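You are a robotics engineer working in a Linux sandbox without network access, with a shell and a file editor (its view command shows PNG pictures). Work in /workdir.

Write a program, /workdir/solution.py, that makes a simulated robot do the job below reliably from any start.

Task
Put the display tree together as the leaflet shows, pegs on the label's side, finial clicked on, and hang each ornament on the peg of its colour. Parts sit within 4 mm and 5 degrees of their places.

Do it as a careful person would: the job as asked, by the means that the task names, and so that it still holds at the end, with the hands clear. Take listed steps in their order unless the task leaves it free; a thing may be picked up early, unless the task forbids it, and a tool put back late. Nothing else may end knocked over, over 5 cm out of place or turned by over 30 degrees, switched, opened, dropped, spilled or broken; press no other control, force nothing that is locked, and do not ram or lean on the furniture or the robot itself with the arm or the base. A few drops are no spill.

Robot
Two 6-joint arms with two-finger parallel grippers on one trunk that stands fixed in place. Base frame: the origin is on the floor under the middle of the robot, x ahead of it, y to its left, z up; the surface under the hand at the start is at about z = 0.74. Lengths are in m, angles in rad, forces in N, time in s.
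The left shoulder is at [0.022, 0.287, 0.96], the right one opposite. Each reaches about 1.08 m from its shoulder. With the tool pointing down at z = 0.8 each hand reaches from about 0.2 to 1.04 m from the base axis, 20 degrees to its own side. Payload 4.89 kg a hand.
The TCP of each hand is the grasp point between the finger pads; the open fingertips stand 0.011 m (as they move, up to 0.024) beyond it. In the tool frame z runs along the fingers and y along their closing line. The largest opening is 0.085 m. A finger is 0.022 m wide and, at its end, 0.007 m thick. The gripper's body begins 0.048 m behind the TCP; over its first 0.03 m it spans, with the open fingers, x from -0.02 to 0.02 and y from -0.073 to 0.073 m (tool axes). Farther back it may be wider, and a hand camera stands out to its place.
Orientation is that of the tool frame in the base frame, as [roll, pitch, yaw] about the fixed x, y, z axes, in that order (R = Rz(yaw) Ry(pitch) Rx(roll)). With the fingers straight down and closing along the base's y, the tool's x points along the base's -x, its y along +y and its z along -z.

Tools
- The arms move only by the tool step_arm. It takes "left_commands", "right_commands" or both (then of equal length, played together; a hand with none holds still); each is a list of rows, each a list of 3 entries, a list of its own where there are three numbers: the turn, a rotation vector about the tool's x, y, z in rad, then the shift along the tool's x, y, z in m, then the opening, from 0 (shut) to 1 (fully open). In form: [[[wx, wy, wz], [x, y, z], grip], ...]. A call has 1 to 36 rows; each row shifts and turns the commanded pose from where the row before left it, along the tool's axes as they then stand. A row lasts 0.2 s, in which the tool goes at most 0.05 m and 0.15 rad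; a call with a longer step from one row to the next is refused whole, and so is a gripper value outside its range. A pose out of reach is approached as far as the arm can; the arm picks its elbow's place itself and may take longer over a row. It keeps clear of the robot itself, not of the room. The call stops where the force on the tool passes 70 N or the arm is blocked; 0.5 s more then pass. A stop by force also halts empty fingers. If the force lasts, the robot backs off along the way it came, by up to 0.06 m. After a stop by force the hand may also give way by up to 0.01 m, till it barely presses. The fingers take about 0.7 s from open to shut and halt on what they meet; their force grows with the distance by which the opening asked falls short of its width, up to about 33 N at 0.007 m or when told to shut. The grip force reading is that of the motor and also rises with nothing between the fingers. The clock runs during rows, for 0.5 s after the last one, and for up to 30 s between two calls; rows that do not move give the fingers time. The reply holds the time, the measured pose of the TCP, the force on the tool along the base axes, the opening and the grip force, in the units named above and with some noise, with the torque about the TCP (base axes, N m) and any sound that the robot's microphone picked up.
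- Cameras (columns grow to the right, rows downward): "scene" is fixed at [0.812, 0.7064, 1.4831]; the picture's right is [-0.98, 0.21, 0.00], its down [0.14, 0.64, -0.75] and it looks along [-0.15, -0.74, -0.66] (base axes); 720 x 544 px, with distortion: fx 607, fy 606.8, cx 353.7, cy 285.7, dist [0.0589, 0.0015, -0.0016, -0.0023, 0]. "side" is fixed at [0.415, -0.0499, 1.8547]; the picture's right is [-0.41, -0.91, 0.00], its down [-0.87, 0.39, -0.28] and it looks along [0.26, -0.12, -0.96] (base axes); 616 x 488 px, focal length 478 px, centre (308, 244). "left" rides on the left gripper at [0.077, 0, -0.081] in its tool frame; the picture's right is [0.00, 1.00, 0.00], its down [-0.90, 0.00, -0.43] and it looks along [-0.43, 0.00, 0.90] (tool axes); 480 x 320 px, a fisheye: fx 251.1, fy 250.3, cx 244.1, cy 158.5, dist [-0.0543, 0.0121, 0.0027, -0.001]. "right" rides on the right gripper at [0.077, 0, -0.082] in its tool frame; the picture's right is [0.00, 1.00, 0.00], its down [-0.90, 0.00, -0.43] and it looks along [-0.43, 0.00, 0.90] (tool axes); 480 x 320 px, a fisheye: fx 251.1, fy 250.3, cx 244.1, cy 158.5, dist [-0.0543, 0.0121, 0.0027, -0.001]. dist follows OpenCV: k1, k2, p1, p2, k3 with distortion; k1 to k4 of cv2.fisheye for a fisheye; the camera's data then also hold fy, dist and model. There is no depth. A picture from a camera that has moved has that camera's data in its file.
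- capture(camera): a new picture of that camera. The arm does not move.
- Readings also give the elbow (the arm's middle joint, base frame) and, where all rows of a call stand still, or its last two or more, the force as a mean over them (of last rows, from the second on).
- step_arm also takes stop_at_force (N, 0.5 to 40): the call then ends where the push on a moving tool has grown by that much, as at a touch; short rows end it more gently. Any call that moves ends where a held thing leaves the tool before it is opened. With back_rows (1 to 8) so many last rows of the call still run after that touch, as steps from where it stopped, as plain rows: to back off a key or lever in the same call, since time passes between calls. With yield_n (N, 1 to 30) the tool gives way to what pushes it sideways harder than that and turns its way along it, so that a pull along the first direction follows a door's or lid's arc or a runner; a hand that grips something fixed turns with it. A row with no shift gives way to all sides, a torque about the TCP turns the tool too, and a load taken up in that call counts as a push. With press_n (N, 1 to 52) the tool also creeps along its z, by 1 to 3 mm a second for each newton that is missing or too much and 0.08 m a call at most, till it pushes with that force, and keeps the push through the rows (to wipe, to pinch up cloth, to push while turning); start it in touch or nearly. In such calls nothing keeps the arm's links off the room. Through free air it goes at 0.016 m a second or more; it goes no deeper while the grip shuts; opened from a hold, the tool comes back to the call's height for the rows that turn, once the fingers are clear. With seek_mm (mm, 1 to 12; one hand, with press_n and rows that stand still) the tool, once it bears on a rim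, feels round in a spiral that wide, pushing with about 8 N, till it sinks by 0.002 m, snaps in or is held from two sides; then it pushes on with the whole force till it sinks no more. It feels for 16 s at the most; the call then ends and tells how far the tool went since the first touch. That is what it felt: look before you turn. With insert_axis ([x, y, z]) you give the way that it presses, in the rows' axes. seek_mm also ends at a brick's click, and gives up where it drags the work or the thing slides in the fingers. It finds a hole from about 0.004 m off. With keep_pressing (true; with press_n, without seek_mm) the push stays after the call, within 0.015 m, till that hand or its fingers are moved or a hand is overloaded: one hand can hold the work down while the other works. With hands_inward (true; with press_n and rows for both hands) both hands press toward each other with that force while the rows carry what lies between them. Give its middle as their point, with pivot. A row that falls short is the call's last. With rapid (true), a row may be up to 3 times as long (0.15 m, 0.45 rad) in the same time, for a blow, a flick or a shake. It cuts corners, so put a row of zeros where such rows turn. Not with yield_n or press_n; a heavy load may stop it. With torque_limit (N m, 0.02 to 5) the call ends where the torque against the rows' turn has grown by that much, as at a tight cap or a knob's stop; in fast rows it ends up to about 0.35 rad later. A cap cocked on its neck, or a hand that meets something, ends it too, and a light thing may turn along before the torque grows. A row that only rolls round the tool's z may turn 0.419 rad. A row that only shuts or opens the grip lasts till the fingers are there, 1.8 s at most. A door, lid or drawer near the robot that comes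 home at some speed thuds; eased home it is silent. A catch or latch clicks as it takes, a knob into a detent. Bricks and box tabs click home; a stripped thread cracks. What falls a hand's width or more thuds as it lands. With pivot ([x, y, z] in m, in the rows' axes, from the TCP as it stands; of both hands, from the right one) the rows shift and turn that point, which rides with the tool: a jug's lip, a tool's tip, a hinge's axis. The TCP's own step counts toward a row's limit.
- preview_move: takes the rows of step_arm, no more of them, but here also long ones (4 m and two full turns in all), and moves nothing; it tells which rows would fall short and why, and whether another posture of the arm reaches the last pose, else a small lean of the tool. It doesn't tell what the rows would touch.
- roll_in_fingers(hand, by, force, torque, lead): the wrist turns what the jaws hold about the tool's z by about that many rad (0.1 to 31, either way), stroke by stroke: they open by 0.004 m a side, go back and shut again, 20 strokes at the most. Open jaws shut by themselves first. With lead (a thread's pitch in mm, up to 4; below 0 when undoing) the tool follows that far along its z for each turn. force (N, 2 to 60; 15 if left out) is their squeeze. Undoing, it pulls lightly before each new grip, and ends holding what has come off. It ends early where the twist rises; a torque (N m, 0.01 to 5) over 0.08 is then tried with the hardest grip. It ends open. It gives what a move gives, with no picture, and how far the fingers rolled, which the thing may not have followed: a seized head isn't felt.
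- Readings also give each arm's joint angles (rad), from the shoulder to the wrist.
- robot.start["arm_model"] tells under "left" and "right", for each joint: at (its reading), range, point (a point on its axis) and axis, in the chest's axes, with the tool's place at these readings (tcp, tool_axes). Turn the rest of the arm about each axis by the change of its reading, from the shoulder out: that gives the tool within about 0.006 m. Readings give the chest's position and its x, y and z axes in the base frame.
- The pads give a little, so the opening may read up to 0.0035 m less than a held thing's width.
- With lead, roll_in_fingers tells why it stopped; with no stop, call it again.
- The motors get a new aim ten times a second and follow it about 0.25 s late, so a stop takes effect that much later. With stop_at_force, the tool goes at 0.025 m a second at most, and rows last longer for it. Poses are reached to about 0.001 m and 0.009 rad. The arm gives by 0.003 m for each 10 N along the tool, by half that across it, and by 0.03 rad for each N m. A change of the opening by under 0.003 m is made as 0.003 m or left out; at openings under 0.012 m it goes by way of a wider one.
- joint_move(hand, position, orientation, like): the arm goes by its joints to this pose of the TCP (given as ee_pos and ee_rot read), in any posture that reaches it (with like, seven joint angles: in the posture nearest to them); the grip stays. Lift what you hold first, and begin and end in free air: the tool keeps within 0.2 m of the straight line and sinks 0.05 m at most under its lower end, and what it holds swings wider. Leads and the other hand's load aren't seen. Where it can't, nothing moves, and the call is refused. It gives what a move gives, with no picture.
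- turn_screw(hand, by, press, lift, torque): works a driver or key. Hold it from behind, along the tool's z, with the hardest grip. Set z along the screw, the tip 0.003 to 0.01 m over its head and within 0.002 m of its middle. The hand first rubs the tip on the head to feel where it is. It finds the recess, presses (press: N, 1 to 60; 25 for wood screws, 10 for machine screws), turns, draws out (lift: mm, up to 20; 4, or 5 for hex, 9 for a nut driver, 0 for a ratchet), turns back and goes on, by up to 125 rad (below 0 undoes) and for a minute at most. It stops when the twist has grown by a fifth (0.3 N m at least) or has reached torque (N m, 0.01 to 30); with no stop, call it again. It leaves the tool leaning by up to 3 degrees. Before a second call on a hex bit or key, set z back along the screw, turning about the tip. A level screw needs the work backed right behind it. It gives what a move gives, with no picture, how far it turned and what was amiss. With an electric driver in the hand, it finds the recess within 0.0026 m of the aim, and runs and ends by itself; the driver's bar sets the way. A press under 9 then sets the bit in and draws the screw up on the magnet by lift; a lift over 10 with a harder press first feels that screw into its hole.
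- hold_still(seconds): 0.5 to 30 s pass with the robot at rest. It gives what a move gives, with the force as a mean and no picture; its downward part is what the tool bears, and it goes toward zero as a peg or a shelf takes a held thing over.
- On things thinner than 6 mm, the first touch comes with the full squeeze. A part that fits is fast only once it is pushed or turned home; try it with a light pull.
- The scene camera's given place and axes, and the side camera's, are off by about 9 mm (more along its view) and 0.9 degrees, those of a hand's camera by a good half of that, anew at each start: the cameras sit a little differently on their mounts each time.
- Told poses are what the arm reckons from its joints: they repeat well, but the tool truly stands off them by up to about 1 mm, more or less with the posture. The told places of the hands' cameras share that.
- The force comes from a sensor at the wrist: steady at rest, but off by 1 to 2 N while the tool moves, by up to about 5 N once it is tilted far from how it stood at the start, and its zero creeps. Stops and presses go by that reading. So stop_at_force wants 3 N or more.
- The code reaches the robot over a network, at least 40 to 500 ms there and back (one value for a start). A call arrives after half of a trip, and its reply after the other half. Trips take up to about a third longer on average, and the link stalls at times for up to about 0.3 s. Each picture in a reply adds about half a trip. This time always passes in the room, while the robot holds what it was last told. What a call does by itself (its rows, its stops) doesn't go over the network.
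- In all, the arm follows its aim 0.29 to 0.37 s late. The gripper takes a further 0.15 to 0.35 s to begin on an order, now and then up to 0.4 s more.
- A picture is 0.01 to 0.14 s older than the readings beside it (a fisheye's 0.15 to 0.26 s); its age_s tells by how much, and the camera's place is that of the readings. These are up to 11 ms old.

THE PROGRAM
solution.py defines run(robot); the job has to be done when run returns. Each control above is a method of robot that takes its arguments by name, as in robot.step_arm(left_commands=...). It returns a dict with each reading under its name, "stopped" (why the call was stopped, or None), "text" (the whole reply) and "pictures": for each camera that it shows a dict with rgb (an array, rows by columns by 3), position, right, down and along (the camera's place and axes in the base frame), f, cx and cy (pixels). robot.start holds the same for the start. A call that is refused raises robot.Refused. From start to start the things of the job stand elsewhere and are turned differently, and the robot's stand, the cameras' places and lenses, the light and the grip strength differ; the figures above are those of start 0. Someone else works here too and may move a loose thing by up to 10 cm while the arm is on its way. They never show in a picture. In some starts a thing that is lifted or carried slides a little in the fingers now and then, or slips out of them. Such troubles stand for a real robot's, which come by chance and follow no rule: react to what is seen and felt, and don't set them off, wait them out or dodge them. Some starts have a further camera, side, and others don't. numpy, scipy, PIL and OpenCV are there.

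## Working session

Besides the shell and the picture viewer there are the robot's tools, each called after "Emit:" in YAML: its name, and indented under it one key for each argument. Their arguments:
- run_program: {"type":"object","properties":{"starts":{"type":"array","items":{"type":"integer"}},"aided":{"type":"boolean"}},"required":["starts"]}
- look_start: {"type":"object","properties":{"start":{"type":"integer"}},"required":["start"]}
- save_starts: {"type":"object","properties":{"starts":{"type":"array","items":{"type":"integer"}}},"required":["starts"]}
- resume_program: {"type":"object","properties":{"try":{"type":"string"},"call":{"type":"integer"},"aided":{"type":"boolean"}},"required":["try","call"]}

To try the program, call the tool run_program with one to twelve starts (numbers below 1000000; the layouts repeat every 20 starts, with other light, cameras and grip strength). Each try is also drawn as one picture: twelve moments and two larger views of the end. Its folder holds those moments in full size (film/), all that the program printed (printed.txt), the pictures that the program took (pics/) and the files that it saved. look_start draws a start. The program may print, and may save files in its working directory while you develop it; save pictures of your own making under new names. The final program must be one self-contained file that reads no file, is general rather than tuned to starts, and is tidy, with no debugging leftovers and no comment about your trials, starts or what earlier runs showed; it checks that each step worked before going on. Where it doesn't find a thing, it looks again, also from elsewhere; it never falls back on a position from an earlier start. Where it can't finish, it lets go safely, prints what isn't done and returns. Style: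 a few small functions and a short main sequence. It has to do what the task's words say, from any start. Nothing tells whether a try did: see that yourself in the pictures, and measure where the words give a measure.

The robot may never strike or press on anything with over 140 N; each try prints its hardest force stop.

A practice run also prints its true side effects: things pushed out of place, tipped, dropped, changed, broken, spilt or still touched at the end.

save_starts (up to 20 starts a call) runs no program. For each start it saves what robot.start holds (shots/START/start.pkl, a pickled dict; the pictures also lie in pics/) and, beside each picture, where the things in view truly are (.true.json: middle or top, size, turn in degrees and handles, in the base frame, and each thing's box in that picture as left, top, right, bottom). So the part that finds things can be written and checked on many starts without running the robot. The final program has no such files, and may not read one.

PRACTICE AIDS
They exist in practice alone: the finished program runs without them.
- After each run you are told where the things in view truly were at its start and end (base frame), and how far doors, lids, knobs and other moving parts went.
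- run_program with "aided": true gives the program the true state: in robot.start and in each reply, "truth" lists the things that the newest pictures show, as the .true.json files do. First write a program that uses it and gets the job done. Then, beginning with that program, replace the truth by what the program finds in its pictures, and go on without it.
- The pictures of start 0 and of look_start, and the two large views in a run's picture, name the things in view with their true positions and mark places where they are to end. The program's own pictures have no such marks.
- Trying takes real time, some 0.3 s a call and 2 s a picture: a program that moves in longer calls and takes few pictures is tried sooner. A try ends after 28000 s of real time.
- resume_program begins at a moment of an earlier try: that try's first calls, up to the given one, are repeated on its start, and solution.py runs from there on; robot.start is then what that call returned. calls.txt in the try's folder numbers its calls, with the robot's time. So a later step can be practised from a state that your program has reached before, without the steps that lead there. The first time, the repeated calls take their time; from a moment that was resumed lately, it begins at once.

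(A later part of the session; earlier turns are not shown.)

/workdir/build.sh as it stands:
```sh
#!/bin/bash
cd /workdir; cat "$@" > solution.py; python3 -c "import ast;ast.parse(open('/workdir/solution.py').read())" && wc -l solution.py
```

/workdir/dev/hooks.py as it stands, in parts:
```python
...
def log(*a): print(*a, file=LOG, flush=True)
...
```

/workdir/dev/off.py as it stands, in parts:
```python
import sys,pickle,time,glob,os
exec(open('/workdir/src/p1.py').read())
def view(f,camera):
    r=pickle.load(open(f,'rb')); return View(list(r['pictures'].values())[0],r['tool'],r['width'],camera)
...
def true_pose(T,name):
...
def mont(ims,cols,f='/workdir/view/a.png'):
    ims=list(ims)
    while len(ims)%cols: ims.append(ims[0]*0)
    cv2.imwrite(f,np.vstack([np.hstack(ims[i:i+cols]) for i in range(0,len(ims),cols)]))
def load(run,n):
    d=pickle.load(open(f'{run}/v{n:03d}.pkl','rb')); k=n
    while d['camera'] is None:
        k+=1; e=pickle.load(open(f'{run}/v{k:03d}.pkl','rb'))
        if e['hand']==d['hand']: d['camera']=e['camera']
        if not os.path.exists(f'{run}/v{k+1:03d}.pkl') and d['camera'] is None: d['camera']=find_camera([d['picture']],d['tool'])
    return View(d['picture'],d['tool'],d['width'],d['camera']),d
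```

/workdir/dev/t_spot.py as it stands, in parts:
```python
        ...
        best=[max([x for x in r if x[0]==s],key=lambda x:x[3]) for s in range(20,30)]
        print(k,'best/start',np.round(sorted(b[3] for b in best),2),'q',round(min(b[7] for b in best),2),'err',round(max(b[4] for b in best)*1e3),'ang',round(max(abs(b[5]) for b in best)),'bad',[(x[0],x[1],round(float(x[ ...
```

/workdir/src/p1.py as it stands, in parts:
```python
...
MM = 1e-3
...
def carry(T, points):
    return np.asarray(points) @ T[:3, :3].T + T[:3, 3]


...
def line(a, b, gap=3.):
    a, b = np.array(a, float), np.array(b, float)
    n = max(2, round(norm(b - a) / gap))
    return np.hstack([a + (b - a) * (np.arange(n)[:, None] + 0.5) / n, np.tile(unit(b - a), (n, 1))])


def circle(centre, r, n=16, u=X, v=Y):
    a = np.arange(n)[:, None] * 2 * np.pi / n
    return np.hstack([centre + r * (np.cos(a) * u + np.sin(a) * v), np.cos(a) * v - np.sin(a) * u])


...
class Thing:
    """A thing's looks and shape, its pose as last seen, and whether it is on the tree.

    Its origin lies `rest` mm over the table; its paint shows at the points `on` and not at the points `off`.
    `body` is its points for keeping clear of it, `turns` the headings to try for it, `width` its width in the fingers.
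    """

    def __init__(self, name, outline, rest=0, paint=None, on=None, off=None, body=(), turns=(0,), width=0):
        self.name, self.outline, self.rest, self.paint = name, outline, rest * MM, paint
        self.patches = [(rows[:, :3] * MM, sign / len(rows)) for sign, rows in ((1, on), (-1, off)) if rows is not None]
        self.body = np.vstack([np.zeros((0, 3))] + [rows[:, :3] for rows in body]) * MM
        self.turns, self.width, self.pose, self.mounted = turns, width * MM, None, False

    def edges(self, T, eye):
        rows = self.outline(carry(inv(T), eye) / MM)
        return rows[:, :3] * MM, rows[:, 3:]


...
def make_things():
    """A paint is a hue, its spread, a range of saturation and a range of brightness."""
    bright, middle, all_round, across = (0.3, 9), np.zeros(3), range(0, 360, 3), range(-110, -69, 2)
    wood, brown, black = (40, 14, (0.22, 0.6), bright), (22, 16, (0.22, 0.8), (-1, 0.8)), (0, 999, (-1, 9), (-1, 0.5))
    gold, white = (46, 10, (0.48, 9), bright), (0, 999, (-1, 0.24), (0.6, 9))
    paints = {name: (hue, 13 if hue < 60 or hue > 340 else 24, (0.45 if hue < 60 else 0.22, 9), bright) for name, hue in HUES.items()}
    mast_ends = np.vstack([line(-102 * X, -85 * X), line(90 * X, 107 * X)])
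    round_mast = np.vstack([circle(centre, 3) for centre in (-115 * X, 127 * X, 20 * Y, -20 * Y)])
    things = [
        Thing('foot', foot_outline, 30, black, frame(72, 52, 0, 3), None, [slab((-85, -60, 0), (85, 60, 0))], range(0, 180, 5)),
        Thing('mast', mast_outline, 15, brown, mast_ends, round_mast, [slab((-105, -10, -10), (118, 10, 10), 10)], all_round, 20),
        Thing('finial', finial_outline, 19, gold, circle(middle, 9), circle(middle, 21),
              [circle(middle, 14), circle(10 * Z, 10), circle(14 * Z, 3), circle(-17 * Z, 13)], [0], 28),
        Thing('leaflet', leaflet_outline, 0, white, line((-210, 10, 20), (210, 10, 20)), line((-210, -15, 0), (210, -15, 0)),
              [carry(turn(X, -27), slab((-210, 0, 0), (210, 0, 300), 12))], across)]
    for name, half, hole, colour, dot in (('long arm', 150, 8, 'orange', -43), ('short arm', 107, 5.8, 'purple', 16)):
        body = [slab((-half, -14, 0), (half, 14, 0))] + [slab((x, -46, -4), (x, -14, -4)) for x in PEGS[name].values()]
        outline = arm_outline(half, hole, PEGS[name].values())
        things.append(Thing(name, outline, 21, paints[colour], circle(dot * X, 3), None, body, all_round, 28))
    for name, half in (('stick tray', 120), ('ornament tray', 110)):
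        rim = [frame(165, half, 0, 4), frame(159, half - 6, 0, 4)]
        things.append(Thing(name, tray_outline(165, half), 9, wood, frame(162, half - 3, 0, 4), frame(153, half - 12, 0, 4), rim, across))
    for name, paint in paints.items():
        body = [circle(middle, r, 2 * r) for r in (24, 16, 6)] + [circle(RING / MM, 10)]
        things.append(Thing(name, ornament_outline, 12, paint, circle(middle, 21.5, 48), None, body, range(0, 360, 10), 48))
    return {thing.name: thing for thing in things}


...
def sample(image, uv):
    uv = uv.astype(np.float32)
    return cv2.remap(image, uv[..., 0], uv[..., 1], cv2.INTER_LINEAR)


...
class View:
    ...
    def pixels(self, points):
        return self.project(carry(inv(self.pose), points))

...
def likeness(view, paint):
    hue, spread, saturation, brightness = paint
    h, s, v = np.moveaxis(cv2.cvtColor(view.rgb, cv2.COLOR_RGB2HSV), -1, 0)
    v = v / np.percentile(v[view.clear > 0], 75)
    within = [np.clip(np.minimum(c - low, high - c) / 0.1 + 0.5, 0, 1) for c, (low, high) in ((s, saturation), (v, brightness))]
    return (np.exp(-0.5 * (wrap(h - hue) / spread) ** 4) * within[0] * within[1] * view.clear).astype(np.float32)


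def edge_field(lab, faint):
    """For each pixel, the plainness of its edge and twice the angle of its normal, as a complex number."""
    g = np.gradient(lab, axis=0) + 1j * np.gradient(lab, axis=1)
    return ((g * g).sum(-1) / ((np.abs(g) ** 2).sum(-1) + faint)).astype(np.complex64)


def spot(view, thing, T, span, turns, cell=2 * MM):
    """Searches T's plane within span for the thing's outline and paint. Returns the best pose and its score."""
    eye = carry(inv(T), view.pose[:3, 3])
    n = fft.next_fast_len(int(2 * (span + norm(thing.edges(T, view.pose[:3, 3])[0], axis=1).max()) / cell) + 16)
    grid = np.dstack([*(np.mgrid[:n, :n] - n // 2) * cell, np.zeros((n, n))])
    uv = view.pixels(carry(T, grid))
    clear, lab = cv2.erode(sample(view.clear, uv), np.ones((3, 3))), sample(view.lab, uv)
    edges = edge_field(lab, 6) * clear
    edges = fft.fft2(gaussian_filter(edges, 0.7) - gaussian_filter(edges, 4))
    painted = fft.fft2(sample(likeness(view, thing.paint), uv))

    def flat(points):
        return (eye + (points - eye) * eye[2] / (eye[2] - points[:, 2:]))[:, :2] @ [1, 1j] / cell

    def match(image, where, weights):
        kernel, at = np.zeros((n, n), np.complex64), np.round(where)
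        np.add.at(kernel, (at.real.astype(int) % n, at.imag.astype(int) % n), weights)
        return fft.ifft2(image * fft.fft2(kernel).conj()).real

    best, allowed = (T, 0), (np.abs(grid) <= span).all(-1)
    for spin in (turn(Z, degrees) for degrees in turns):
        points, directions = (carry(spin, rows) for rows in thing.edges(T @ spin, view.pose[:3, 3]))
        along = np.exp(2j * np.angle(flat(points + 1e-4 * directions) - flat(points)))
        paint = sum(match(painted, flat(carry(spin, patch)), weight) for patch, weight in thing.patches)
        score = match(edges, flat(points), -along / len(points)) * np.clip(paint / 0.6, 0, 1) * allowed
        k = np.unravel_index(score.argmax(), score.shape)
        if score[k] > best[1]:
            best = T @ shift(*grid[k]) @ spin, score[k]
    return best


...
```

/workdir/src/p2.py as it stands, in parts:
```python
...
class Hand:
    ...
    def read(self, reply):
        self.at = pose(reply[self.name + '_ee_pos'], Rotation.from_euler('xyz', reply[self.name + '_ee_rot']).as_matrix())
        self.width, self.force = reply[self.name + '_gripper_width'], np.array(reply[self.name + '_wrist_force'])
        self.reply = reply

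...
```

View /workdir/view/a.png

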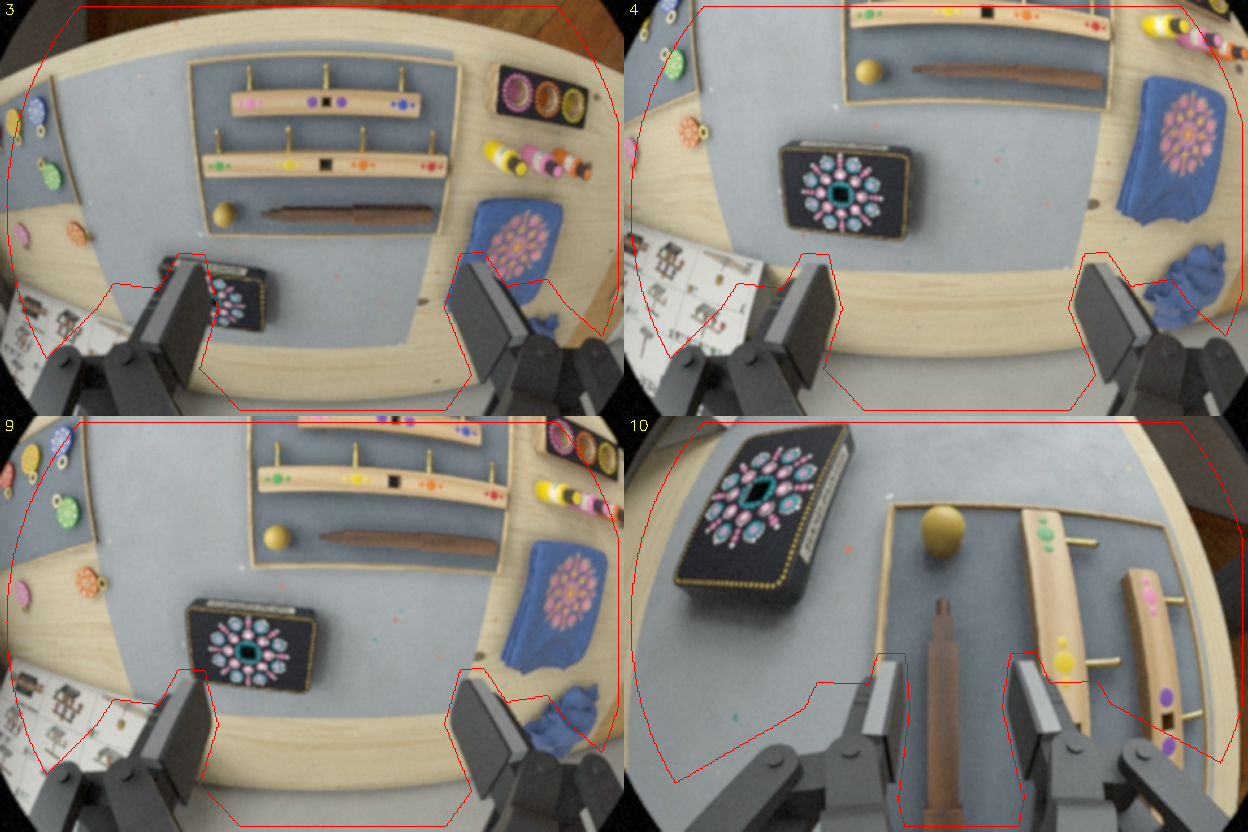

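```bash
cd /workdir; python3 - <<'E'
p='src/p1.py'; s=open(p).read()
s=s.replace("('short arm', 107, 5.8, 'purple', 16)","('short arm', 107, 5.8, 'blue', -86)")
open(p,'w').write(s)
E
python3 dev/t_spot.py mast "short arm"; python3 - <<'E'
import pickle
for x in pickle.load(open('/tmp/R.pkl','rb')):
    if x[2]=='mast' and x[1] in('sl0','sl1'): print(x[0],x[1],'s %.2f e %.1f a %.1f q %.2f'%(x[3],x[4]*1e3,x[5],x[7]),end=' | ')
E
cat > /tmp/a.py <<'E'
exec(open('/workdir/dev/off.py').read())
th=make_things(); cams=pickle.load(open('/workdir/dev/cams.pkl','rb')); ims=[]; t=th['mast']
for s in range(20,30):
    d=f'/workdir/runs/011_start{s}'; T=pickle.load(open(d+'/truth.pkl','rb')); v=view(f'{d}/sl0.pkl',cams[s,'l']); G=true_pose(T,'mast')
    g=np.dstack([*(np.mgrid[-35:35:.5,-135:145:.5][::-1]),np.full((140,560),5.)])*MM; uv=v.pixels(carry(G,g))
    a=(255*sample(v.rgb,uv)[...,::-1]**.7).astype(np.uint8); b=cv2.cvtColor((255*sample(likeness(v,t.paint),uv)).astype(np.uint8),cv2.COLOR_GRAY2BGR)
    for im in(a,b):
        for x in(-105,0,92,108,118): cv2.line(im,(2*(x+135),0),(2*(x+135),30),(0,255,0))
    ims+=[a,b]
mont(ims,2)
E
python3 /tmp/a.py
```

```text
mast best/start [0.19 0.2  0.22 0.23 0.24 0.24 0.24 0.25 0.27 0.28] q 0.41 err 18 ang 0 bad [(29, 'sl3', 0.15, np.float64(0.25)), (21, 'sl3', 0.17, np.float64(0.29)), (24, 'sl3', 0.21, np.float64(0.43))] t 0.74
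short arm best/start [0.31 0.32 0.33 0.33 0.35 0.35 0.36 0.4  0.43 0.43] q 0.72 err 3 ang 1 bad [(28, 'sl1', 0.13, np.float64(0.37)), (20, 'sl2', 0.15, np.float64(0.25)), (29, 'sl2', 0.15, np.float64(0.33))] t 0.44
20 sl0 s 0.14 e 96.0 a 0.9 q 0.28 | 20 sl1 s 0.18 e 7.1 a 1.3 q 0.59 | 21 sl0 s 0.17 e 3.4 a -0.3 q 0.69 | 21 sl1 s 0.12 e 8.7 a -0.0 q 0.63 | 22 sl0 s 0.15 e 1.7 a -0.5 q 0.73 | 22 sl1 s 0.15 e 16.8 a 177.2 q 0.29 | 23 sl0 s 0.17 e 3.3 a -0.0 q 0.71 | 23 sl1 s 0.21 e 2.9 a 0.1 q 0.73 | 24 sl0 s 0.15 e 299.7 a 0.8 q 0.32 | 24 sl1 s 0.20 e 2.8 a -0.2 q 0.75 | 25 sl0 s 0.13 e 93.2 a 0.7 q 0.32 | 25 sl1 s 0.19 e 3.9 a 0.1 q 0.76 | 26 sl0 s 0.12 e 278.2 a 4.0 q 0.13 | 26 sl1 s 0.14 e 99.8 a 0.6 q 0.31 | 27 sl0 s 0.17 e 2.8 a 0.1 q 0.69 | 27 sl1 s 0.18 e 2.7 a 0.3 q 0.69 | 28 sl0 s 0.17 e 4.5 a -0.3 q 0.77 | 28 sl1 s 0.19 e 4.3 a 0.3 q 0.78 | 29 sl0 s 0.15 e 3.9 a -0.3 q 0.68 | 29 sl1 s 0.19 e 3.8 a -0.1 q 0.76 | 
```

View /workdir/view/a.png

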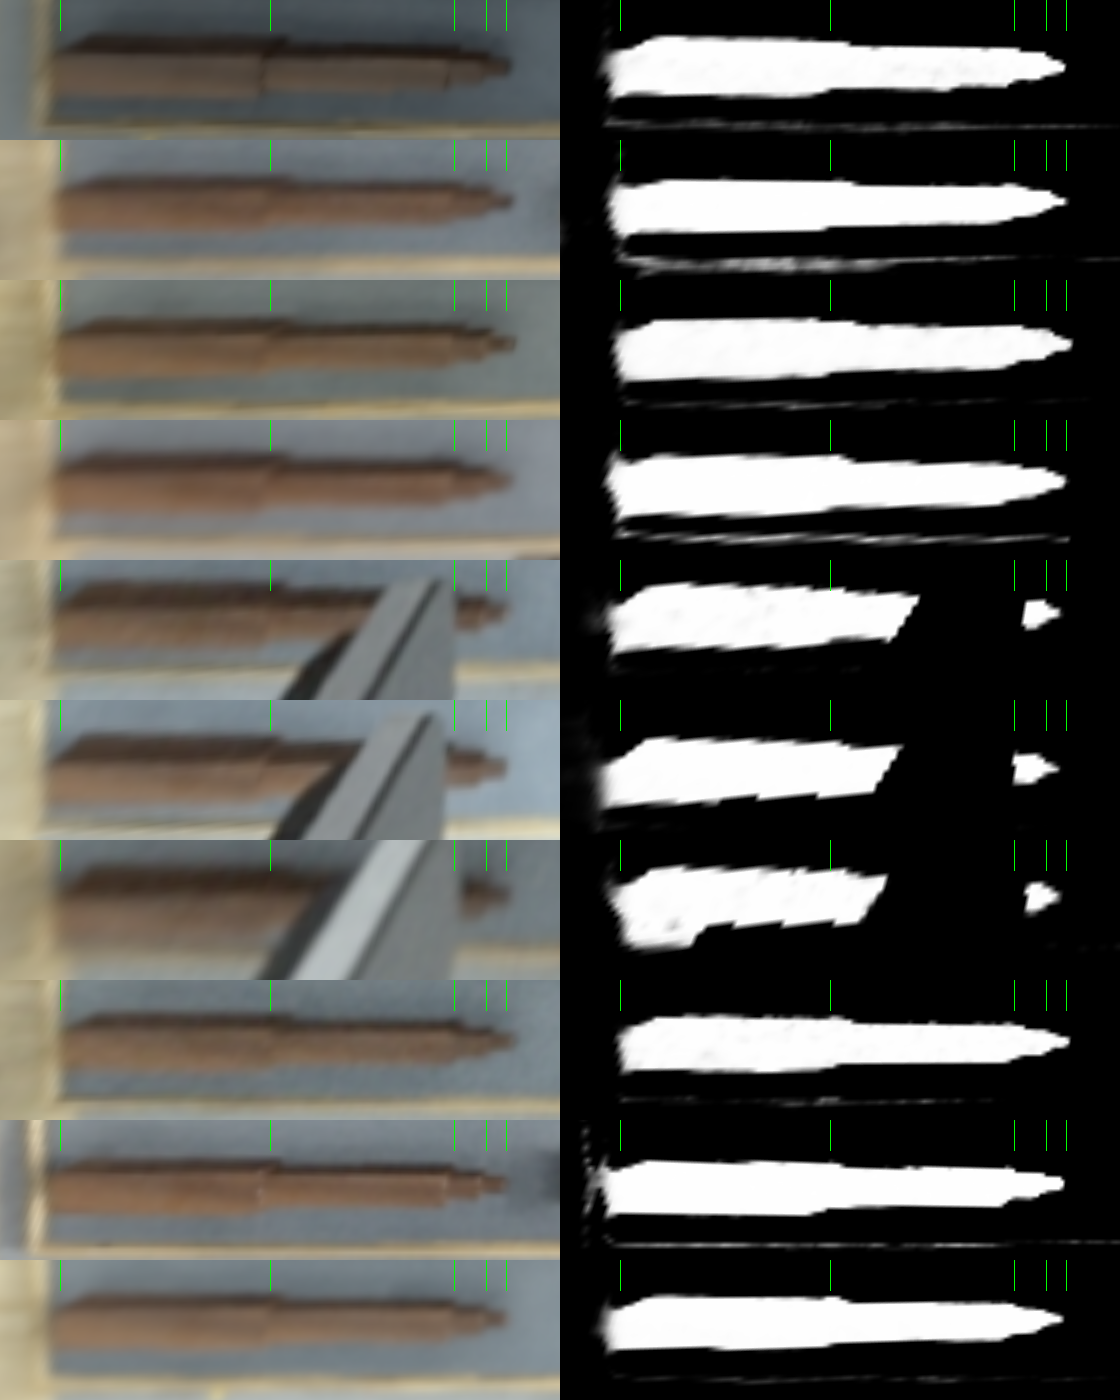

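```bash
cd /workdir; python3 - <<'E'
p='src/p1.py'; s=open(p).read()
s=s.replace('''    clear, lab = cv2.erode(sample(view.clear, uv), np.ones((3, 3))), sample(view.lab, uv)
    edges = edge_field(lab, 6) * clear
    edges = fft.fft2(gaussian_filter(edges, 0.7) - gaussian_filter(edges, 4))
    painted = fft.fft2(sample(likeness(view, thing.paint), uv))
''','''    clear, painted = cv2.erode(sample(view.clear, uv), np.ones((3, 3))), sample(likeness(view, thing.paint), uv)
    edges = edge_field(np.dstack([sample(view.lab, uv), 10 * painted]), 6) * clear
    edges, painted = fft.fft2(gaussian_filter(edges, 0.7) - gaussian_filter(edges, 4)), fft.fft2(painted)
''')
s=s.replace("np.clip(paint / 0.6, 0, 1) * allowed","np.clip(paint / thing.cover, 0, 1) * allowed")
s=s.replace("        self.turns, self.width, self.pose, self.mounted = turns","        self.cover = 1 if name == 'mast' else 0.6\n        self.turns, self.width, self.pose, self.mounted = turns")
s=s.replace('''    mast_ends = np.vstack([line(-102 * X, -85 * X), line(90 * X, 107 * X)])
    round_mast = np.vstack([circle(centre, 3) for centre in (-115 * X, 127 * X, 20 * Y, -20 * Y)])''','''    mast_ends = np.vstack([line(-102 * X, -85 * X), line(90 * X, 107 * X)])
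    round_mast = np.vstack([circle(centre, 3) for centre in (-115 * X, 127 * X, (112, 12, 0), (112, -12, 0))])''')
open(p,'w').write(s)
E
python3 dev/t_spot.py; python3 - <<'E'
import pickle
for x in pickle.load(open('/tmp/R.pkl','rb')):
    if x[2]=='mast' and x[1] in('sl0','sl1'): print(x[0],x[1],'s %.2f e %.1f a %.1f q %.2f'%(x[3],x[4]*1e3,x[5],x[7]),end=' | ')
E
```

```text
foot best/start [0.3  0.3  0.31 0.32 0.35 0.35 0.35 0.35 0.35 0.38] q 0.53 err 4 ang 1 bad [(23, 'sl3', 0.1, np.float64(0.19)), (25, 'sl3', 0.1, np.float64(0.25)), (20, 'sl3', 0.11, np.float64(0.26))] t 0.17
mast best/start [0.17 0.2  0.21 0.23 0.23 0.23 0.24 0.24 0.25 0.25] q 0.41 err 7 ang 0 bad [(26, 'sl0', 0.08, np.float64(0.13))] t 0.68
finial best/start [0.54 0.59 0.59 0.59 0.63 0.63 0.64 0.64 0.67 0.7 ] q 0.73 err 4 ang 0 bad [(22, 'sl1', 0.21, np.float64(0.25))] t 0.03
leaflet best/start [0.15 0.18 0.19 0.19 0.19 0.23 0.23 0.26 0.26 0.32] q 0.6 err 92 ang 1 bad [(23, 'sr0', 0.18, np.float64(0.82)), (20, 'sr0', 0.19, np.float64(0.6)), (26, 'sr0', 0.21, np.float64(0.79))] t 0.13
long arm best/start [0.3  0.3  0.32 0.34 0.36 0.37 0.39 0.42 0.43 0.44] q 0.66 err 3 ang 1 bad [(28, 'sl1', 0.08, np.float64(0.21)), (22, 'sl1', 0.09, np.float64(0.25)), (28, 'sl2', 0.1, np.float64(0.24))] t 0.42
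short arm best/start [0.31 0.32 0.33 0.33 0.35 0.35 0.36 0.4  0.43 0.43] q 0.72 err 3 ang 1 bad [(28, 'sl1', 0.13, np.float64(0.37)), (20, 'sl2', 0.14, np.float64(0.22)), (29, 'sl2', 0.15, np.float64(0.33))] t 0.41
stick tray best/start [0.22 0.26 0.28 0.28 0.3  0.3  0.31 0.31 0.31 0.32] q 0.72 err 6 ang 1 bad [(21, 'sl2', 0.16, np.float64(0.59)), (21, 'sl1', 0.17, np.float64(0.58)), (23, 'sl1', 0.19, np.float64(0.53))] t 0.18
ornament tray best/start [0.23 0.23 0.24 0.25 0.25 0.26 0.26 0.26 0.27 0.28] q 0.4 err 8 ang 1 bad [] t 0.19
green best/start [0.45 0.49 0.52 0.55 0.56 0.58 0.59 0.59 0.6  0.6 ] q 0.79 err 5 ang 2 bad [(25, 'sr1', 0.2, np.float64(0.67))] t 0.11
yellow best/start [0.5  0.51 0.51 0.52 0.52 0.53 0.55 0.55 0.59 0.6 ] q 0.59 err 3 ang 3 bad [(29, 'sr0', 0.09, np.float64(0.5)), (28, 'sr0', 0.12, np.float64(0.31)), (22, 'sr0', 0.14, np.float64(0.58))] t 0.11
orange best/start [0.44 0.49 0.5  0.51 0.52 0.54 0.56 0.56 0.56 0.59] q 0.66 err 5 ang 3 bad [(24, 'sr1', 0.18, np.float64(0.87)), (27, 'sr1', 0.39, np.float64(0.66))] t 0.10
red best/start [0.49 0.53 0.53 0.54 0.56 0.56 0.56 0.58 0.59 0.6 ] q 0.65 err 3 ang 3 bad [(21, 'sr0', 0.3, np.float64(0.78)), (22, 'sr0', 0.31, np.float64(0.72)), (28, 'sr0', 0.39, np.float64(0.76))] t 0.11
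pink best/start [0.47 0.51 0.53 0.57 0.58 0.58 0.59 0.6  0.6  0.61] q 0.63 err 4 ang 7 bad [(26, 'sr1', 0.12, np.float64(0.9))] t 0.11
purple best/start [0.49 0.52 0.53 0.53 0.55 0.55 0.57 0.58 0.58 0.6 ] q 0.48 err 4 ang 3 bad [(28, 'sr0', 0.0, np.float64(0.48)), (27, 'sr0', 0.0, np.float64(0.58)), (26, 'sr1', 0.37, np.float64(0.47))] t 0.11
blue best/start [0.4  0.44 0.44 0.45 0.49 0.5  0.51 0.52 0.52 0.52] q 0.48 err 3 ang 4 bad [(21, 'sr0', 0.09, np.float64(0.36)), (28, 'sr0', 0.26, np.float64(0.31)), (23, 'sr0', 0.28, np.float64(0.51))] t 0.11
20 sl0 s 0.14 e 2.7 a 0.3 q 0.69 | 20 sl1 s 0.17 e 7.8 a 0.3 q 0.46 | 21 sl0 s 0.17 e 3.4 a -0.3 q 0.69 | 21 sl1 s 0.09 e 11.9 a -0.0 q 0.53 | 22 sl0 s 0.16 e 1.7 a -0.5 q 0.73 | 22 sl1 s 0.14 e 5.8 a -0.0 q 0.71 | 23 sl0 s 0.18 e 3.3 a -0.0 q 0.71 | 23 sl1 s 0.21 e 2.9 a 0.1 q 0.73 | 24 sl0 s 0.11 e 3.4 a -0.2 q 0.72 | 24 sl1 s 0.21 e 2.9 a -0.2 q 0.76 | 25 sl0 s 0.10 e 4.9 a -0.4 q 0.74 | 25 sl1 s 0.19 e 3.9 a 0.1 q 0.76 | 26 sl0 s 0.08 e 278.3 a 4.0 q 0.13 | 26 sl1 s 0.14 e 3.2 a -0.5 q 0.69 | 27 sl0 s 0.17 e 1.5 a -0.0 q 0.70 | 27 sl1 s 0.18 e 2.8 a 0.3 q 0.69 | 28 sl0 s 0.15 e 4.5 a -0.3 q 0.77 | 28 sl1 s 0.13 e 4.3 a 0.3 q 0.78 | 29 sl0 s 0.14 e 4.1 a -0.3 q 0.66 | 29 sl1 s 0.18 e 3.8 a -0.1 q 0.76 | 
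```

```bash
cd /workdir; python3 - <<'E'
p='src/p1.py'; s=open(p).read()
s=s.replace('''    clear, painted = cv2.erode(sample(view.clear, uv), np.ones((3, 3))), sample(likeness(view, thing.paint), uv)
    edges = edge_field(np.dstack([sample(view.lab, uv), 10 * painted]), 6) * clear
    edges, painted = fft.fft2(gaussian_filter(edges, 0.7) - gaussian_filter(edges, 4)), fft.fft2(painted)
''','''    edges = edge_field(sample(view.lab, uv), 6) * cv2.erode(sample(view.clear, uv), np.ones((3, 3)))
    edges = fft.fft2(gaussian_filter(edges, 0.7) - gaussian_filter(edges, 4))
    painted = fft.fft2(sample(likeness(view, thing.paint), uv))
''')
s=s.replace("np.clip(paint / thing.cover, 0, 1) * allowed","np.maximum(paint, 0) * allowed")
s=s.replace("        self.cover = 1 if name == 'mast' else 0.6\n","")
open(p,'w').write(s)
E
sed -i 's/round(x\[7\],2)/round(float(x[7]),2)/' dev/t_spot.py; python3 dev/t_spot.py
```

```text
foot best/start [0.28 0.29 0.31 0.32 0.34 0.34 0.34 0.34 0.35 0.37] q 0.53 err 4 ang 1 bad [(20, 'sl3', 0.08, 0.32), (25, 'sl3', 0.08, 0.25), (24, 'sl3', 0.09, 0.24)] t 0.16
mast best/start [0.17 0.18 0.21 0.22 0.23 0.23 0.23 0.24 0.24 0.24] q 0.59 err 8 ang 1 bad [(26, 'sl0', 0.08, 0.13)] t 0.65
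finial best/start [0.42 0.43 0.47 0.52 0.53 0.54 0.59 0.6  0.64 0.7 ] q 0.73 err 4 ang 0 bad [(22, 'sl1', 0.12, 0.25)] t 0.03
leaflet best/start [0.08 0.09 0.1  0.11 0.11 0.13 0.15 0.15 0.16 0.23] q 0.61 err 74 ang 1 bad [(23, 'sr0', 0.1, 0.82), (20, 'sr0', 0.11, 0.61), (26, 'sr0', 0.12, 0.79)] t 0.12
long arm best/start [0.3  0.3  0.32 0.34 0.36 0.37 0.39 0.42 0.43 0.44] q 0.66 err 3 ang 1 bad [(21, 'sl1', 0.07, 0.13), (29, 'sl2', 0.08, 0.19), (22, 'sl1', 0.09, 0.25)] t 0.40
short arm best/start [0.28 0.3  0.31 0.32 0.35 0.35 0.36 0.38 0.41 0.42] q 0.72 err 3 ang 1 bad [(28, 'sl2', 0.12, 0.21), (27, 'sl2', 0.13, 0.27), (29, 'sl2', 0.13, 0.13)] t 0.39
stick tray best/start [0.13 0.2  0.2  0.22 0.24 0.24 0.24 0.25 0.26 0.28] q 0.72 err 4 ang 1 bad [(21, 'sl1', 0.09, 0.58), (21, 'sl2', 0.1, 0.59), (23, 'sl1', 0.1, 0.53)] t 0.17
ornament tray best/start [0.19 0.2  0.2  0.22 0.22 0.22 0.23 0.23 0.23 0.26] q 0.59 err 4 ang 1 bad [] t 0.17
green best/start [0.29 0.36 0.43 0.5  0.53 0.53 0.54 0.56 0.57 0.57] q 0.79 err 5 ang 2 bad [(25, 'sr1', 0.12, 0.67)] t 0.11
yellow best/start [0.46 0.47 0.48 0.49 0.5  0.51 0.52 0.54 0.58 0.58] q 0.59 err 3 ang 3 bad [(29, 'sr0', 0.06, 0.5), (28, 'sr0', 0.07, 0.31), (22, 'sr0', 0.08, 0.58)] t 0.10
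orange best/start [0.43 0.48 0.48 0.49 0.51 0.52 0.52 0.55 0.56 0.57] q 0.67 err 5 ang 4 bad [(24, 'sr1', 0.14, 0.23), (22, 'sr1', 0.36, 0.66), (27, 'sr1', 0.39, 0.66)] t 0.10
red best/start [0.42 0.43 0.45 0.45 0.45 0.47 0.5  0.5  0.51 0.51] q 0.75 err 3 ang 7 bad [(21, 'sr0', 0.18, 0.78), (22, 'sr0', 0.19, 0.72), (28, 'sr0', 0.24, 0.76)] t 0.10
pink best/start [0.36 0.41 0.45 0.5  0.53 0.53 0.54 0.55 0.56 0.58] q 0.65 err 4 ang 4 bad [(26, 'sr1', 0.07, 0.9)] t 0.10
purple best/start [0.38 0.41 0.42 0.44 0.44 0.45 0.45 0.5  0.5  0.52] q 0.55 err 3 ang 9 bad [(28, 'sr0', 0.0, 0.48), (27, 'sr0', 0.0, 0.58), (26, 'sr1', 0.29, 0.48)] t 0.10
blue best/start [0.4  0.42 0.43 0.44 0.44 0.45 0.49 0.51 0.51 0.52] q 0.48 err 3 ang 10 bad [(21, 'sr0', 0.06, 0.36), (28, 'sr0', 0.15, 0.3), (23, 'sr0', 0.17, 0.51)] t 0.11
```

```bash
cd /workdir; sed -i 's|np.maximum(paint, 0) \* allowed|np.clip(paint / thing.cover, 0, 1) * allowed|' src/p1.py; python3 - <<'E'
p='src/p1.py'; s=open(p).read()
s=s.replace('''    Its origin lies `rest` mm over the table; its paint shows at the points `on` and not at the points `off`.
''','''    Its origin lies `rest` mm over the table. Its paint shows at a share `cover` of the points `on`, and not at those `off`.
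''')
s=s.replace("body=(), turns=(0,), width=0):\n        self.name, self.outline, self.rest, self.paint = name, outline, rest * MM, paint","body=(), turns=(0,), width=0, cover=0.6):\n        self.name, self.outline, self.rest, self.paint, self.cover = name, outline, rest * MM, paint, cover")
s=s.replace("10, 10), 10)], all_round, 20),","10, 10), 10)], all_round, 20, 1),")
open(p,'w').write(s)
E
grep -n cover src/p1.py; ./build.sh src/p1.py src/p2.py src/p3.py dev/hooks.py
```

```text
171:    Its origin lies `rest` mm over the table. Its paint shows at a share `cover` of the points `on`, and not at those `off`.
175:    def __init__(self, name, outline, rest=0, paint=None, on=None, off=None, body=(), turns=(0,), width=0, cover=0.6):
176:        self.name, self.outline, self.rest, self.paint, self.cover = name, outline, rest * MM, paint, cover
342:        score = match(edges, flat(points), -along / len(points)) * np.clip(paint / thing.cover, 0, 1) * allowed
978 solution.py
```

Emit:
run_program:
  starts: [21,22]
  aided: true

```text
start 21: the program ran to its end; ended at 1102 s after 496 calls; force stops 1, the hardest at 80 N; side effects: none; picture: runs/017_start21/film.png
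truly, at the start (base frame, m): tree foot middle [0.846, 0.052, 0.755], turned -96.0 degrees; stepped mast middle [0.7, 0.253, 0.755], turned -90.0 degrees; red ornament middle [0.546, -0.387, 0.749], turned -86.0 degrees; orange ornament middle [0.749, -0.198, 0.744], turned -5.0 degrees; yellow ornament middle [0.539, -0.307, 0.749], turned -82.0 degrees; green ornament middle [0.63, -0.227, 0.749], turned 136.0 degrees; long peg arm middle [0.617, 0.225, 0.753], turned -90.0 degrees; blue ornament middle [0.533, -0.228, 0.749], turned -87.0 degrees; purple ornament middle [0.552, -0.466, 0.749], turned -82.0 degrees; pink ornament middle [0.766, -0.403, 0.744], turned -105.0 degrees; short peg arm middle [0.543, 0.225, 0.753], turned -90.0 degrees; gold finial middle [0.7, 0.095, 0.761], turned 90.0 degrees; ornament tray middle [0.595, -0.343, 0.744], turned -86.0 degrees; stick tray middle [0.62, 0.225, 0.744], turned -90.0 degrees; leaflet middle [1.035, -0.338, 0.873], turned -100.0 degrees; yellow fabric paint middle [0.61, 0.45, 0.779], turned -60.0 degrees
truly, at the end (base frame, m): tree foot middle [0.712, -0.03, 0.755], turned 5.0 degrees; stepped mast middle [0.728, 0.085, 0.788], turned -2.0 degrees; red ornament middle [0.585, -0.012, 0.744], turned 25.0 degrees; orange ornament middle [0.809, -0.189, 0.744], turned -8.0 degrees; yellow ornament middle [0.723, 0.104, 0.752], turned 152.0 degrees; green ornament middle [0.675, 0.138, 0.749], turned 4.0 degrees; long peg arm middle [0.728, 0.09, 0.773], turned 178.0 degrees; blue ornament middle [0.533, -0.228, 0.749], turned -87.0 degrees; purple ornament middle [0.552, -0.466, 0.749], turned -82.0 degrees; pink ornament middle [0.766, -0.403, 0.744], turned -105.0 degrees; short peg arm middle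 [0.701, -0.073, 0.778], turned -16.0 degrees; gold finial middle [0.626, 0.108, 0.761], turned 115.0 degrees; yellow fabric paint middle [0.61, 0.45, 0.779], turned -60.0 degrees; ornament tray middle [0.595, -0.343, 0.744], turned -86.0 degrees; fabric paint caddy middle [0.525, 0.52, 0.753], turned -90.0 degrees; pink fabric paint middle [0.61, 0.515, 0.779], turned -75.0 degrees
Trying again: the green ornament does not hang
Trying again: the green is not to be seen
Trying again: the green is not to be seen
Trying again: the green is not to be seen
Trying again: the green is not to be seen
Trying again: the yellow ornament does not hang
Trying again: the yellow is not to be seen
Trying again: the right hand did not get through
Trying again: the yellow is not to be seen
Trying again: the yellow is not to be seen
Trying again: the orange is no longer there
Trying again: the long arm is no longer there
Trying again: the long arm is no longer there
Trying again: the long arm is no longer there
Trying again: the long arm is no longer there
Trying again: the red ornament does not hang
Trying again: the right hand did not get through
Trying again: something is in the way of the red
Trying again: something is in the way of the red
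Trying again: something is in the way of the red
Trying again: the short arm does not go home
Trying again: the mast does not stand as it should
Trying again: the mast does not stand as it should
Trying again: the short arm does not sit on the mast
Trying again: the mast does not stand as it should
Not on the tree: green, yellow, orange, red, pink, purple, blue, finial

start 22: the program ran to its end; ended at 1340 s after 662 calls; force stops 0; side effects: none; picture: runs/017_start22/film.png
truly, at the start (base frame, m): tree foot middle [0.804, -0.042, 0.755], turned 10.0 degrees; stepped mast middle [0.696, 0.252, 0.755], turned -88.0 degrees; red ornament middle [0.56, -0.355, 0.749], turned -90.0 degrees; orange ornament middle [0.745, -0.277, 0.748], turned 141.0 degrees; yellow ornament middle [0.56, -0.274, 0.749], turned -86.0 degrees; green ornament middle [0.657, -0.235, 0.749], turned -92.0 degrees; long peg arm middle [0.614, 0.221, 0.753], turned -88.0 degrees; blue ornament middle [0.56, -0.195, 0.749], turned -91.0 degrees; purple ornament middle [0.561, -0.434, 0.749], turned -86.0 degrees; pink ornament middle [0.661, -0.456, 0.75], turned -147.0 degrees; short peg arm middle [0.54, 0.219, 0.753], turned -88.0 degrees; gold finial middle [0.66, -0.111, 0.756], turned -98.0 degrees; stick tray middle [0.617, 0.221, 0.744], turned -88.0 degrees; ornament tray middle [0.612, -0.315, 0.744], turned -90.0 degrees; yellow fabric paint middle [0.61, 0.45, 0.779], turned -60.0 degrees; pink fabric paint middle [0.61, 0.515, 0.779], turned -75.0 degrees
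truly, at the end (base frame, m): tree foot middle [0.758, -0.036, 0.755], turned 2.0 degrees; stepped mast middle [0.758, -0.038, 0.86], turned -178.0 degrees; red ornament middle [0.63, -0.069, 0.834], turned -11.0 degrees; orange ornament middle [0.716, -0.061, 0.834], turned 5.0 degrees; yellow ornament middle [0.802, -0.067, 0.833], turned 2.0 degrees; green ornament middle [0.888, -0.061, 0.833], turned 0.0 degrees; long peg arm middle [0.758, -0.053, 0.861], turned 2.0 degrees; blue ornament middle [0.672, -0.076, 0.923], turned 6.0 degrees; purple ornament middle [0.758, -0.071, 0.923], turned -2.0 degrees; pink ornament middle [0.844, -0.066, 0.923], turned -29.0 degrees; short peg arm middle [0.758, -0.055, 0.951], turned 0.0 degrees; gold finial middle [0.758, -0.04, 0.975], turned -99.0 degrees; yellow fabric paint middle [0.61, 0.45, 0.779], turned -60.0 degrees; fabric paint caddy middle [0.525, 0.52, 0.753], turned -90.0 degrees; ornament tray middle [0.613, -0.315, 0.744], turned -90.0 degrees; pink fabric paint middle [0.61, 0.515, 0.779], turned -75.0 degrees
Trying again: the mast does not go home
Trying again: the mast does not go home
Trying again: the mast does not go home
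Trying again: the green ornament does not hang
Trying again: the green is not to be seen
Trying again: the green is not to be seen
Trying again: the green is not to be seen
Trying again: the green is not to be seen
Trying again: the yellow ornament does not hang
Trying again: the yellow is not to be seen
Trying again: the yellow is not to be seen
Trying again: the yellow is not to be seen
Trying again: the yellow is not to be seen
Trying again: the pink ornament does not hang
Trying again: the pink is not to be seen
Trying again: the pink is not to be seen
Trying again: the pink is not to be seen
Trying again: the pink is not to be seen
Not on the tree: green, yellow, pink
```

View /workdir/runs/017_start22/film.png

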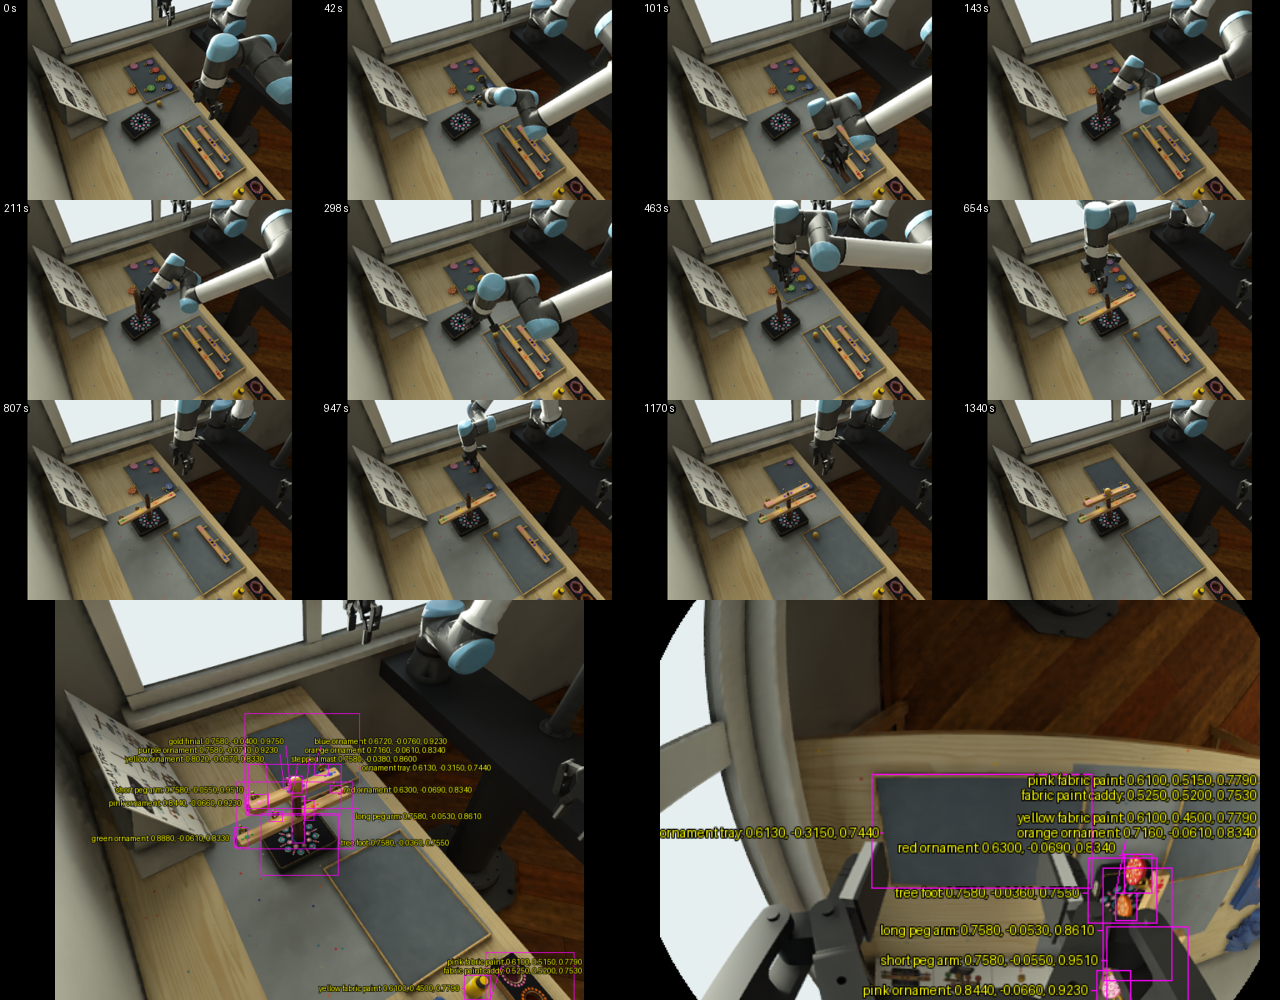

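```bash
cd /workdir; cat > dev/lg.sh <<'E'
#!/bin/bash
# lg.sh RUN from-pattern count
sed -e 's/stopped in row [0-9]* ([a-z]* hand): the force on the tool changed.*/TOUCH/' -e 's/^ *//' -e 's/\.0\b//g' -e 's/ -0\b\([^.]\)/ 0\1/g' /workdir/runs/$1*/log.txt | grep -v '^spot' | awk -v p="$2" -v n="$3" -v k="${4:-1}" '$0 ~ p {c++} c>=k && m<n {print; m++}' | cut -c1-210
E
chmod +x dev/lg.sh; dev/lg.sh 017_start22 "== stand_mast" 40
```

```text
== stand_mast mast
73 l [768.3 -41.3 1049.6|-179.5 5.2 180] off (0.1 0.4 0.4|-0.1 -0.2 -0.5) F [-0.1, 1.3, 0.3] w 43.9 roll 25
fit v11 foot [802.8 -41.7 769.6|10.3 0 0] moved (-0.6 0.1 -0.4|0 0 0.3) q 0.82 TRUE [0.804, -0.042, 0.755] yaw 10 tilt 0 z [0.74, 0.77]
78 l [782.2 86.5 932.8|100.6 15.1 179.9] off (1.4 -0.8 0|-0.2 -0.1 -0.3) F [1.1, 0.3, -0.3] w 43.9 roll -68
fit v12 foot [804.4 -42.4 768.7|-169.5 0 -0.2] moved (-1.5 1 -1|-0.1 0 0.2) q 0.70 TRUE [0.804, -0.042, 0.755] yaw 10 tilt 0 z [0.74, 0.77]
83 l [694 261.8 1049.9|-179.4 0.1 -179.9] off (2.2 -0.2 0.1|0.1 -0.1 -0.6) F [-0.2, -0.2, 0.6] w 43.9 roll 3
fit v13 mast [696 257.1 754.2|-88.2 -0.1 0] moved (2.3 -0.3 -0.8|-0 -0.1 -1.2) q 0.73 TRUE [0.696, 0.252, 0.755] yaw -88 tilt 90 z [0.745, 0.765]
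fit v13 finial [687.2 101.1 758.7|-0 0 0] moved (-0.9 1.2 -0.3|0 0 -0) q 0.91 TRUE [0.686, 0.103, 0.761] yaw -99 tilt 0 z [0.745, 0.776]
90 l [691.7 299.3 831.2|92.4 -44.9 179.9] off (-0.5 -3 -0.6|0.3 0 -0.4) F [-0.7, -1.4, 1.2] w 38.1 roll -68
91 l [695.3 300.1 831.1|91.9 -44.9 179.9] off (-0 0.6 0|-0 0 -0.1) F [0, -2.2, 1.4] w 38.1 roll -69
fit v14 mast [695.9 258.6 754.8|-88.3 -0.7 -1.4] moved (-1.4 -0.1 0.7|-1.4 -0.6 -0.1) q 0.83 TRUE [0.696, 0.252, 0.755] yaw -88 tilt 90 z [0.745, 0.765]
95 l [695.8 301.8 786.5|90.1 -44.6 -178.1] off (0.2 0.8 -0.1|-0.2 0.3 0.2) F [-0.1, -2, 1.2] w 38.1 roll -70
fit v15 mast [696.1 258.2 754.8|-88.2 -0.4 -1.3] moved (0.3 0.2 0|0.1 0.3 0.1) q 0.70 TRUE [0.696, 0.252, 0.755] yaw -88 tilt 90 z [0.745, 0.765]
97 l [695.7 302.1 770.9|90.1 -44.6 -178.1] off (0.1 0.6 0.9|-0.2 0 0.3) F [-1, -1.8, 1.7] w 38.1 roll -70
100 l [695.6 302 771.1|90.1 -44.6 -178.1] off  F [-0.9, -1.7, 2.2] w 20.1 roll -70
101 l [695.3 302 811|90.1 -44.6 -178.1] off (0.1 0.2 0.8|-0.2 0 0.3) F [-0.1, -2.1, 0.3] w 20.1 roll -70
109 l [787.8 -45.2 847.3|-170.4 45.1 179.3] off (0.7 -0.1 0.4|0.3 -0.1 0.2) F [2, 0.4, -1] w 20.1 roll 32
fit v16 mast [804.5 -43 890.8|-99.8 -89.4 106.9] moved (-0.2 -0.2 -0.3|-3.1 0 -0.4) q 0.55 TRUE [0.804, -0.043, 0.898] yaw -170 tilt 1 z [0.786, 1.009]
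fit v16 foot [806.1 -41.2 768.1|10.3 -0.1 -0.1] moved (1.9 0.9 -0.5|-0.2 -0.1 -0.2) q 0.82 TRUE [0.804, -0.042, 0.755] yaw 10 tilt 0 z [0.74, 0.77]
110 l [789.2 -44.5 835.8|-166.7 45.2 -179.7] off (-0 0.3 -0.2|0.3 -0.2 0.1) F [1.5, 0.8, -2.3] w 20.1 roll 35
111 l [789.2 -44.5 835.8|-166.7 45.2 -179.6] off (0.1 0.3 -0.1|0.4 -0.2 0.1) F [1.2, 1.1, -2.3] w 20.1 roll 35
113 l [788 -45 829.9|-166.6 45.4 -179.5] off (-20.4 0 -22.4|0.4 -0.3 0) F [1.4, 1.1, -0.9] w 20.1 roll 35 TOUCH
114 l [789.5 -43.4 833.7|-166.5 44.9 179.9] off (-0.6 0.3 1|-0.3 0.2 0) F [2.2, 0.7, -1.8] w 20.1 roll 35
116 l [788.9 -44.5 834.7|-166.5 45 179.9] off (-0.7 -0.7 -0.3|-0.3 0 0) F [2, 1.2, -1.9] w 20.1 roll 36
117 l [788.2 -44 833.6|-166.5 45 179.9] off (0.5 0 0.1|-0.3 0 0) F [2.2, 1, -1.5] w 20.1 roll 36
118 l [787.9 -44.2 831.7|-166.5 45.1 179.9] off (-22.2 -0.2 -23.1|-0.3 0 -0) F [1.8, 1.1, 0.3] w 20.1 roll 36 TOUCH
120 l [789.1 -45.8 835.4|-167 44.9 179.9] off (0.4 0.7 0|0.1 0.1 0.3) F [1.9, 1.1, -2.1] w 20.1 roll 35
121 l [790.1 -46.2 835.4|-167 44.9 179.9] off (-0.2 0.1 0.6|0.1 0.1 0.3) F [1.9, 1.1, -1.2] w 20.1 roll 35
123 l [789.4 -45.9 830.9|-167.1 44.9 179.8] off (-22.1 0.5 -22.1|0 0.1 0.4) F [1.6, 1.6, 0] w 20.1 roll 35 TOUCH
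124 l [790.9 -43.6 835.1|-166.2 44.5 -179.7] off (-0.2 -0.6 -0.1|-0 0.5 -0.2) F [1.9, 0.6, -2] w 20.1 roll 36
126 l [790.5 -43.7 831.6|-166.1 45.2 -179.7] off (-22.4 -0.6 -22.8|-0.2 -0.2 -0.3) F [1.8, 1.3, -0.4] w 20.1 roll 36 TOUCH
126 l [787.5 -45.2 835.4|-166.6 44.5 -179.7] off (-0.1 -0.2 0.5|0.2 0.5 0) F [1.6, 1.1, -1.4] w 20.1 roll 35
129 l [787.5 -45.1 831.7|-166.6 44.7 -179.7] off (-23 -0.1 -22.3|0.2 0.4 0) F [2.4, 0.8, 0.6] w 20.1 roll 35 TOUCH
130 l [791.8 -46.4 835.5|-166.6 44.7 -179.7] off (0 -0.3 0.1|0.2 0.4 0) F [1.4, 1.7, -1.5] w 20.1 roll 35
132 l [791.4 -46.3 831.5|-166.5 45.1 -179.7] off (-22.4 -0.1 -22.7|0.2 0 -0) F [2, 0.9, 0.6] w 20.1 roll 35 TOUCH
133 l [788.8 -41.4 835.5|-166.5 45 -179.7] off (-0.2 0.4 0.2|0.1 0.1 0) F [1.6, 0.9, -1.6] w 20.1 roll 35
135 l [789.1 -42 831.7|-166.8 45 179.8] off (-23 -0.3 -22.4|-0.2 0.1 0.2) F [2, 0.8, 0.5] w 20.1 roll 35 TOUCH
136 l [788 -47.3 835.1|-166.8 45.1 179.7] off (0.3 0.2 0.5|-0.3 0 0.2) F [1.6, 1.4, -1.1] w 20.1 roll 35
138 l [788.1 -47.5 831.5|-166.8 45.1 179.8] off (-22.7 -0.1 -22.4|-0.2 0 0.2) F [1.1, 0.3, 0.5] w 20.1 roll 35 TOUCH
139 l [792.3 -43.7 835.8|-166.4 44.8 -179.7] off (0 -0.1 -0.4|0 0.2 -0.1) F [1.4, 2.3, -1.6] w 20.1 roll 35
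```

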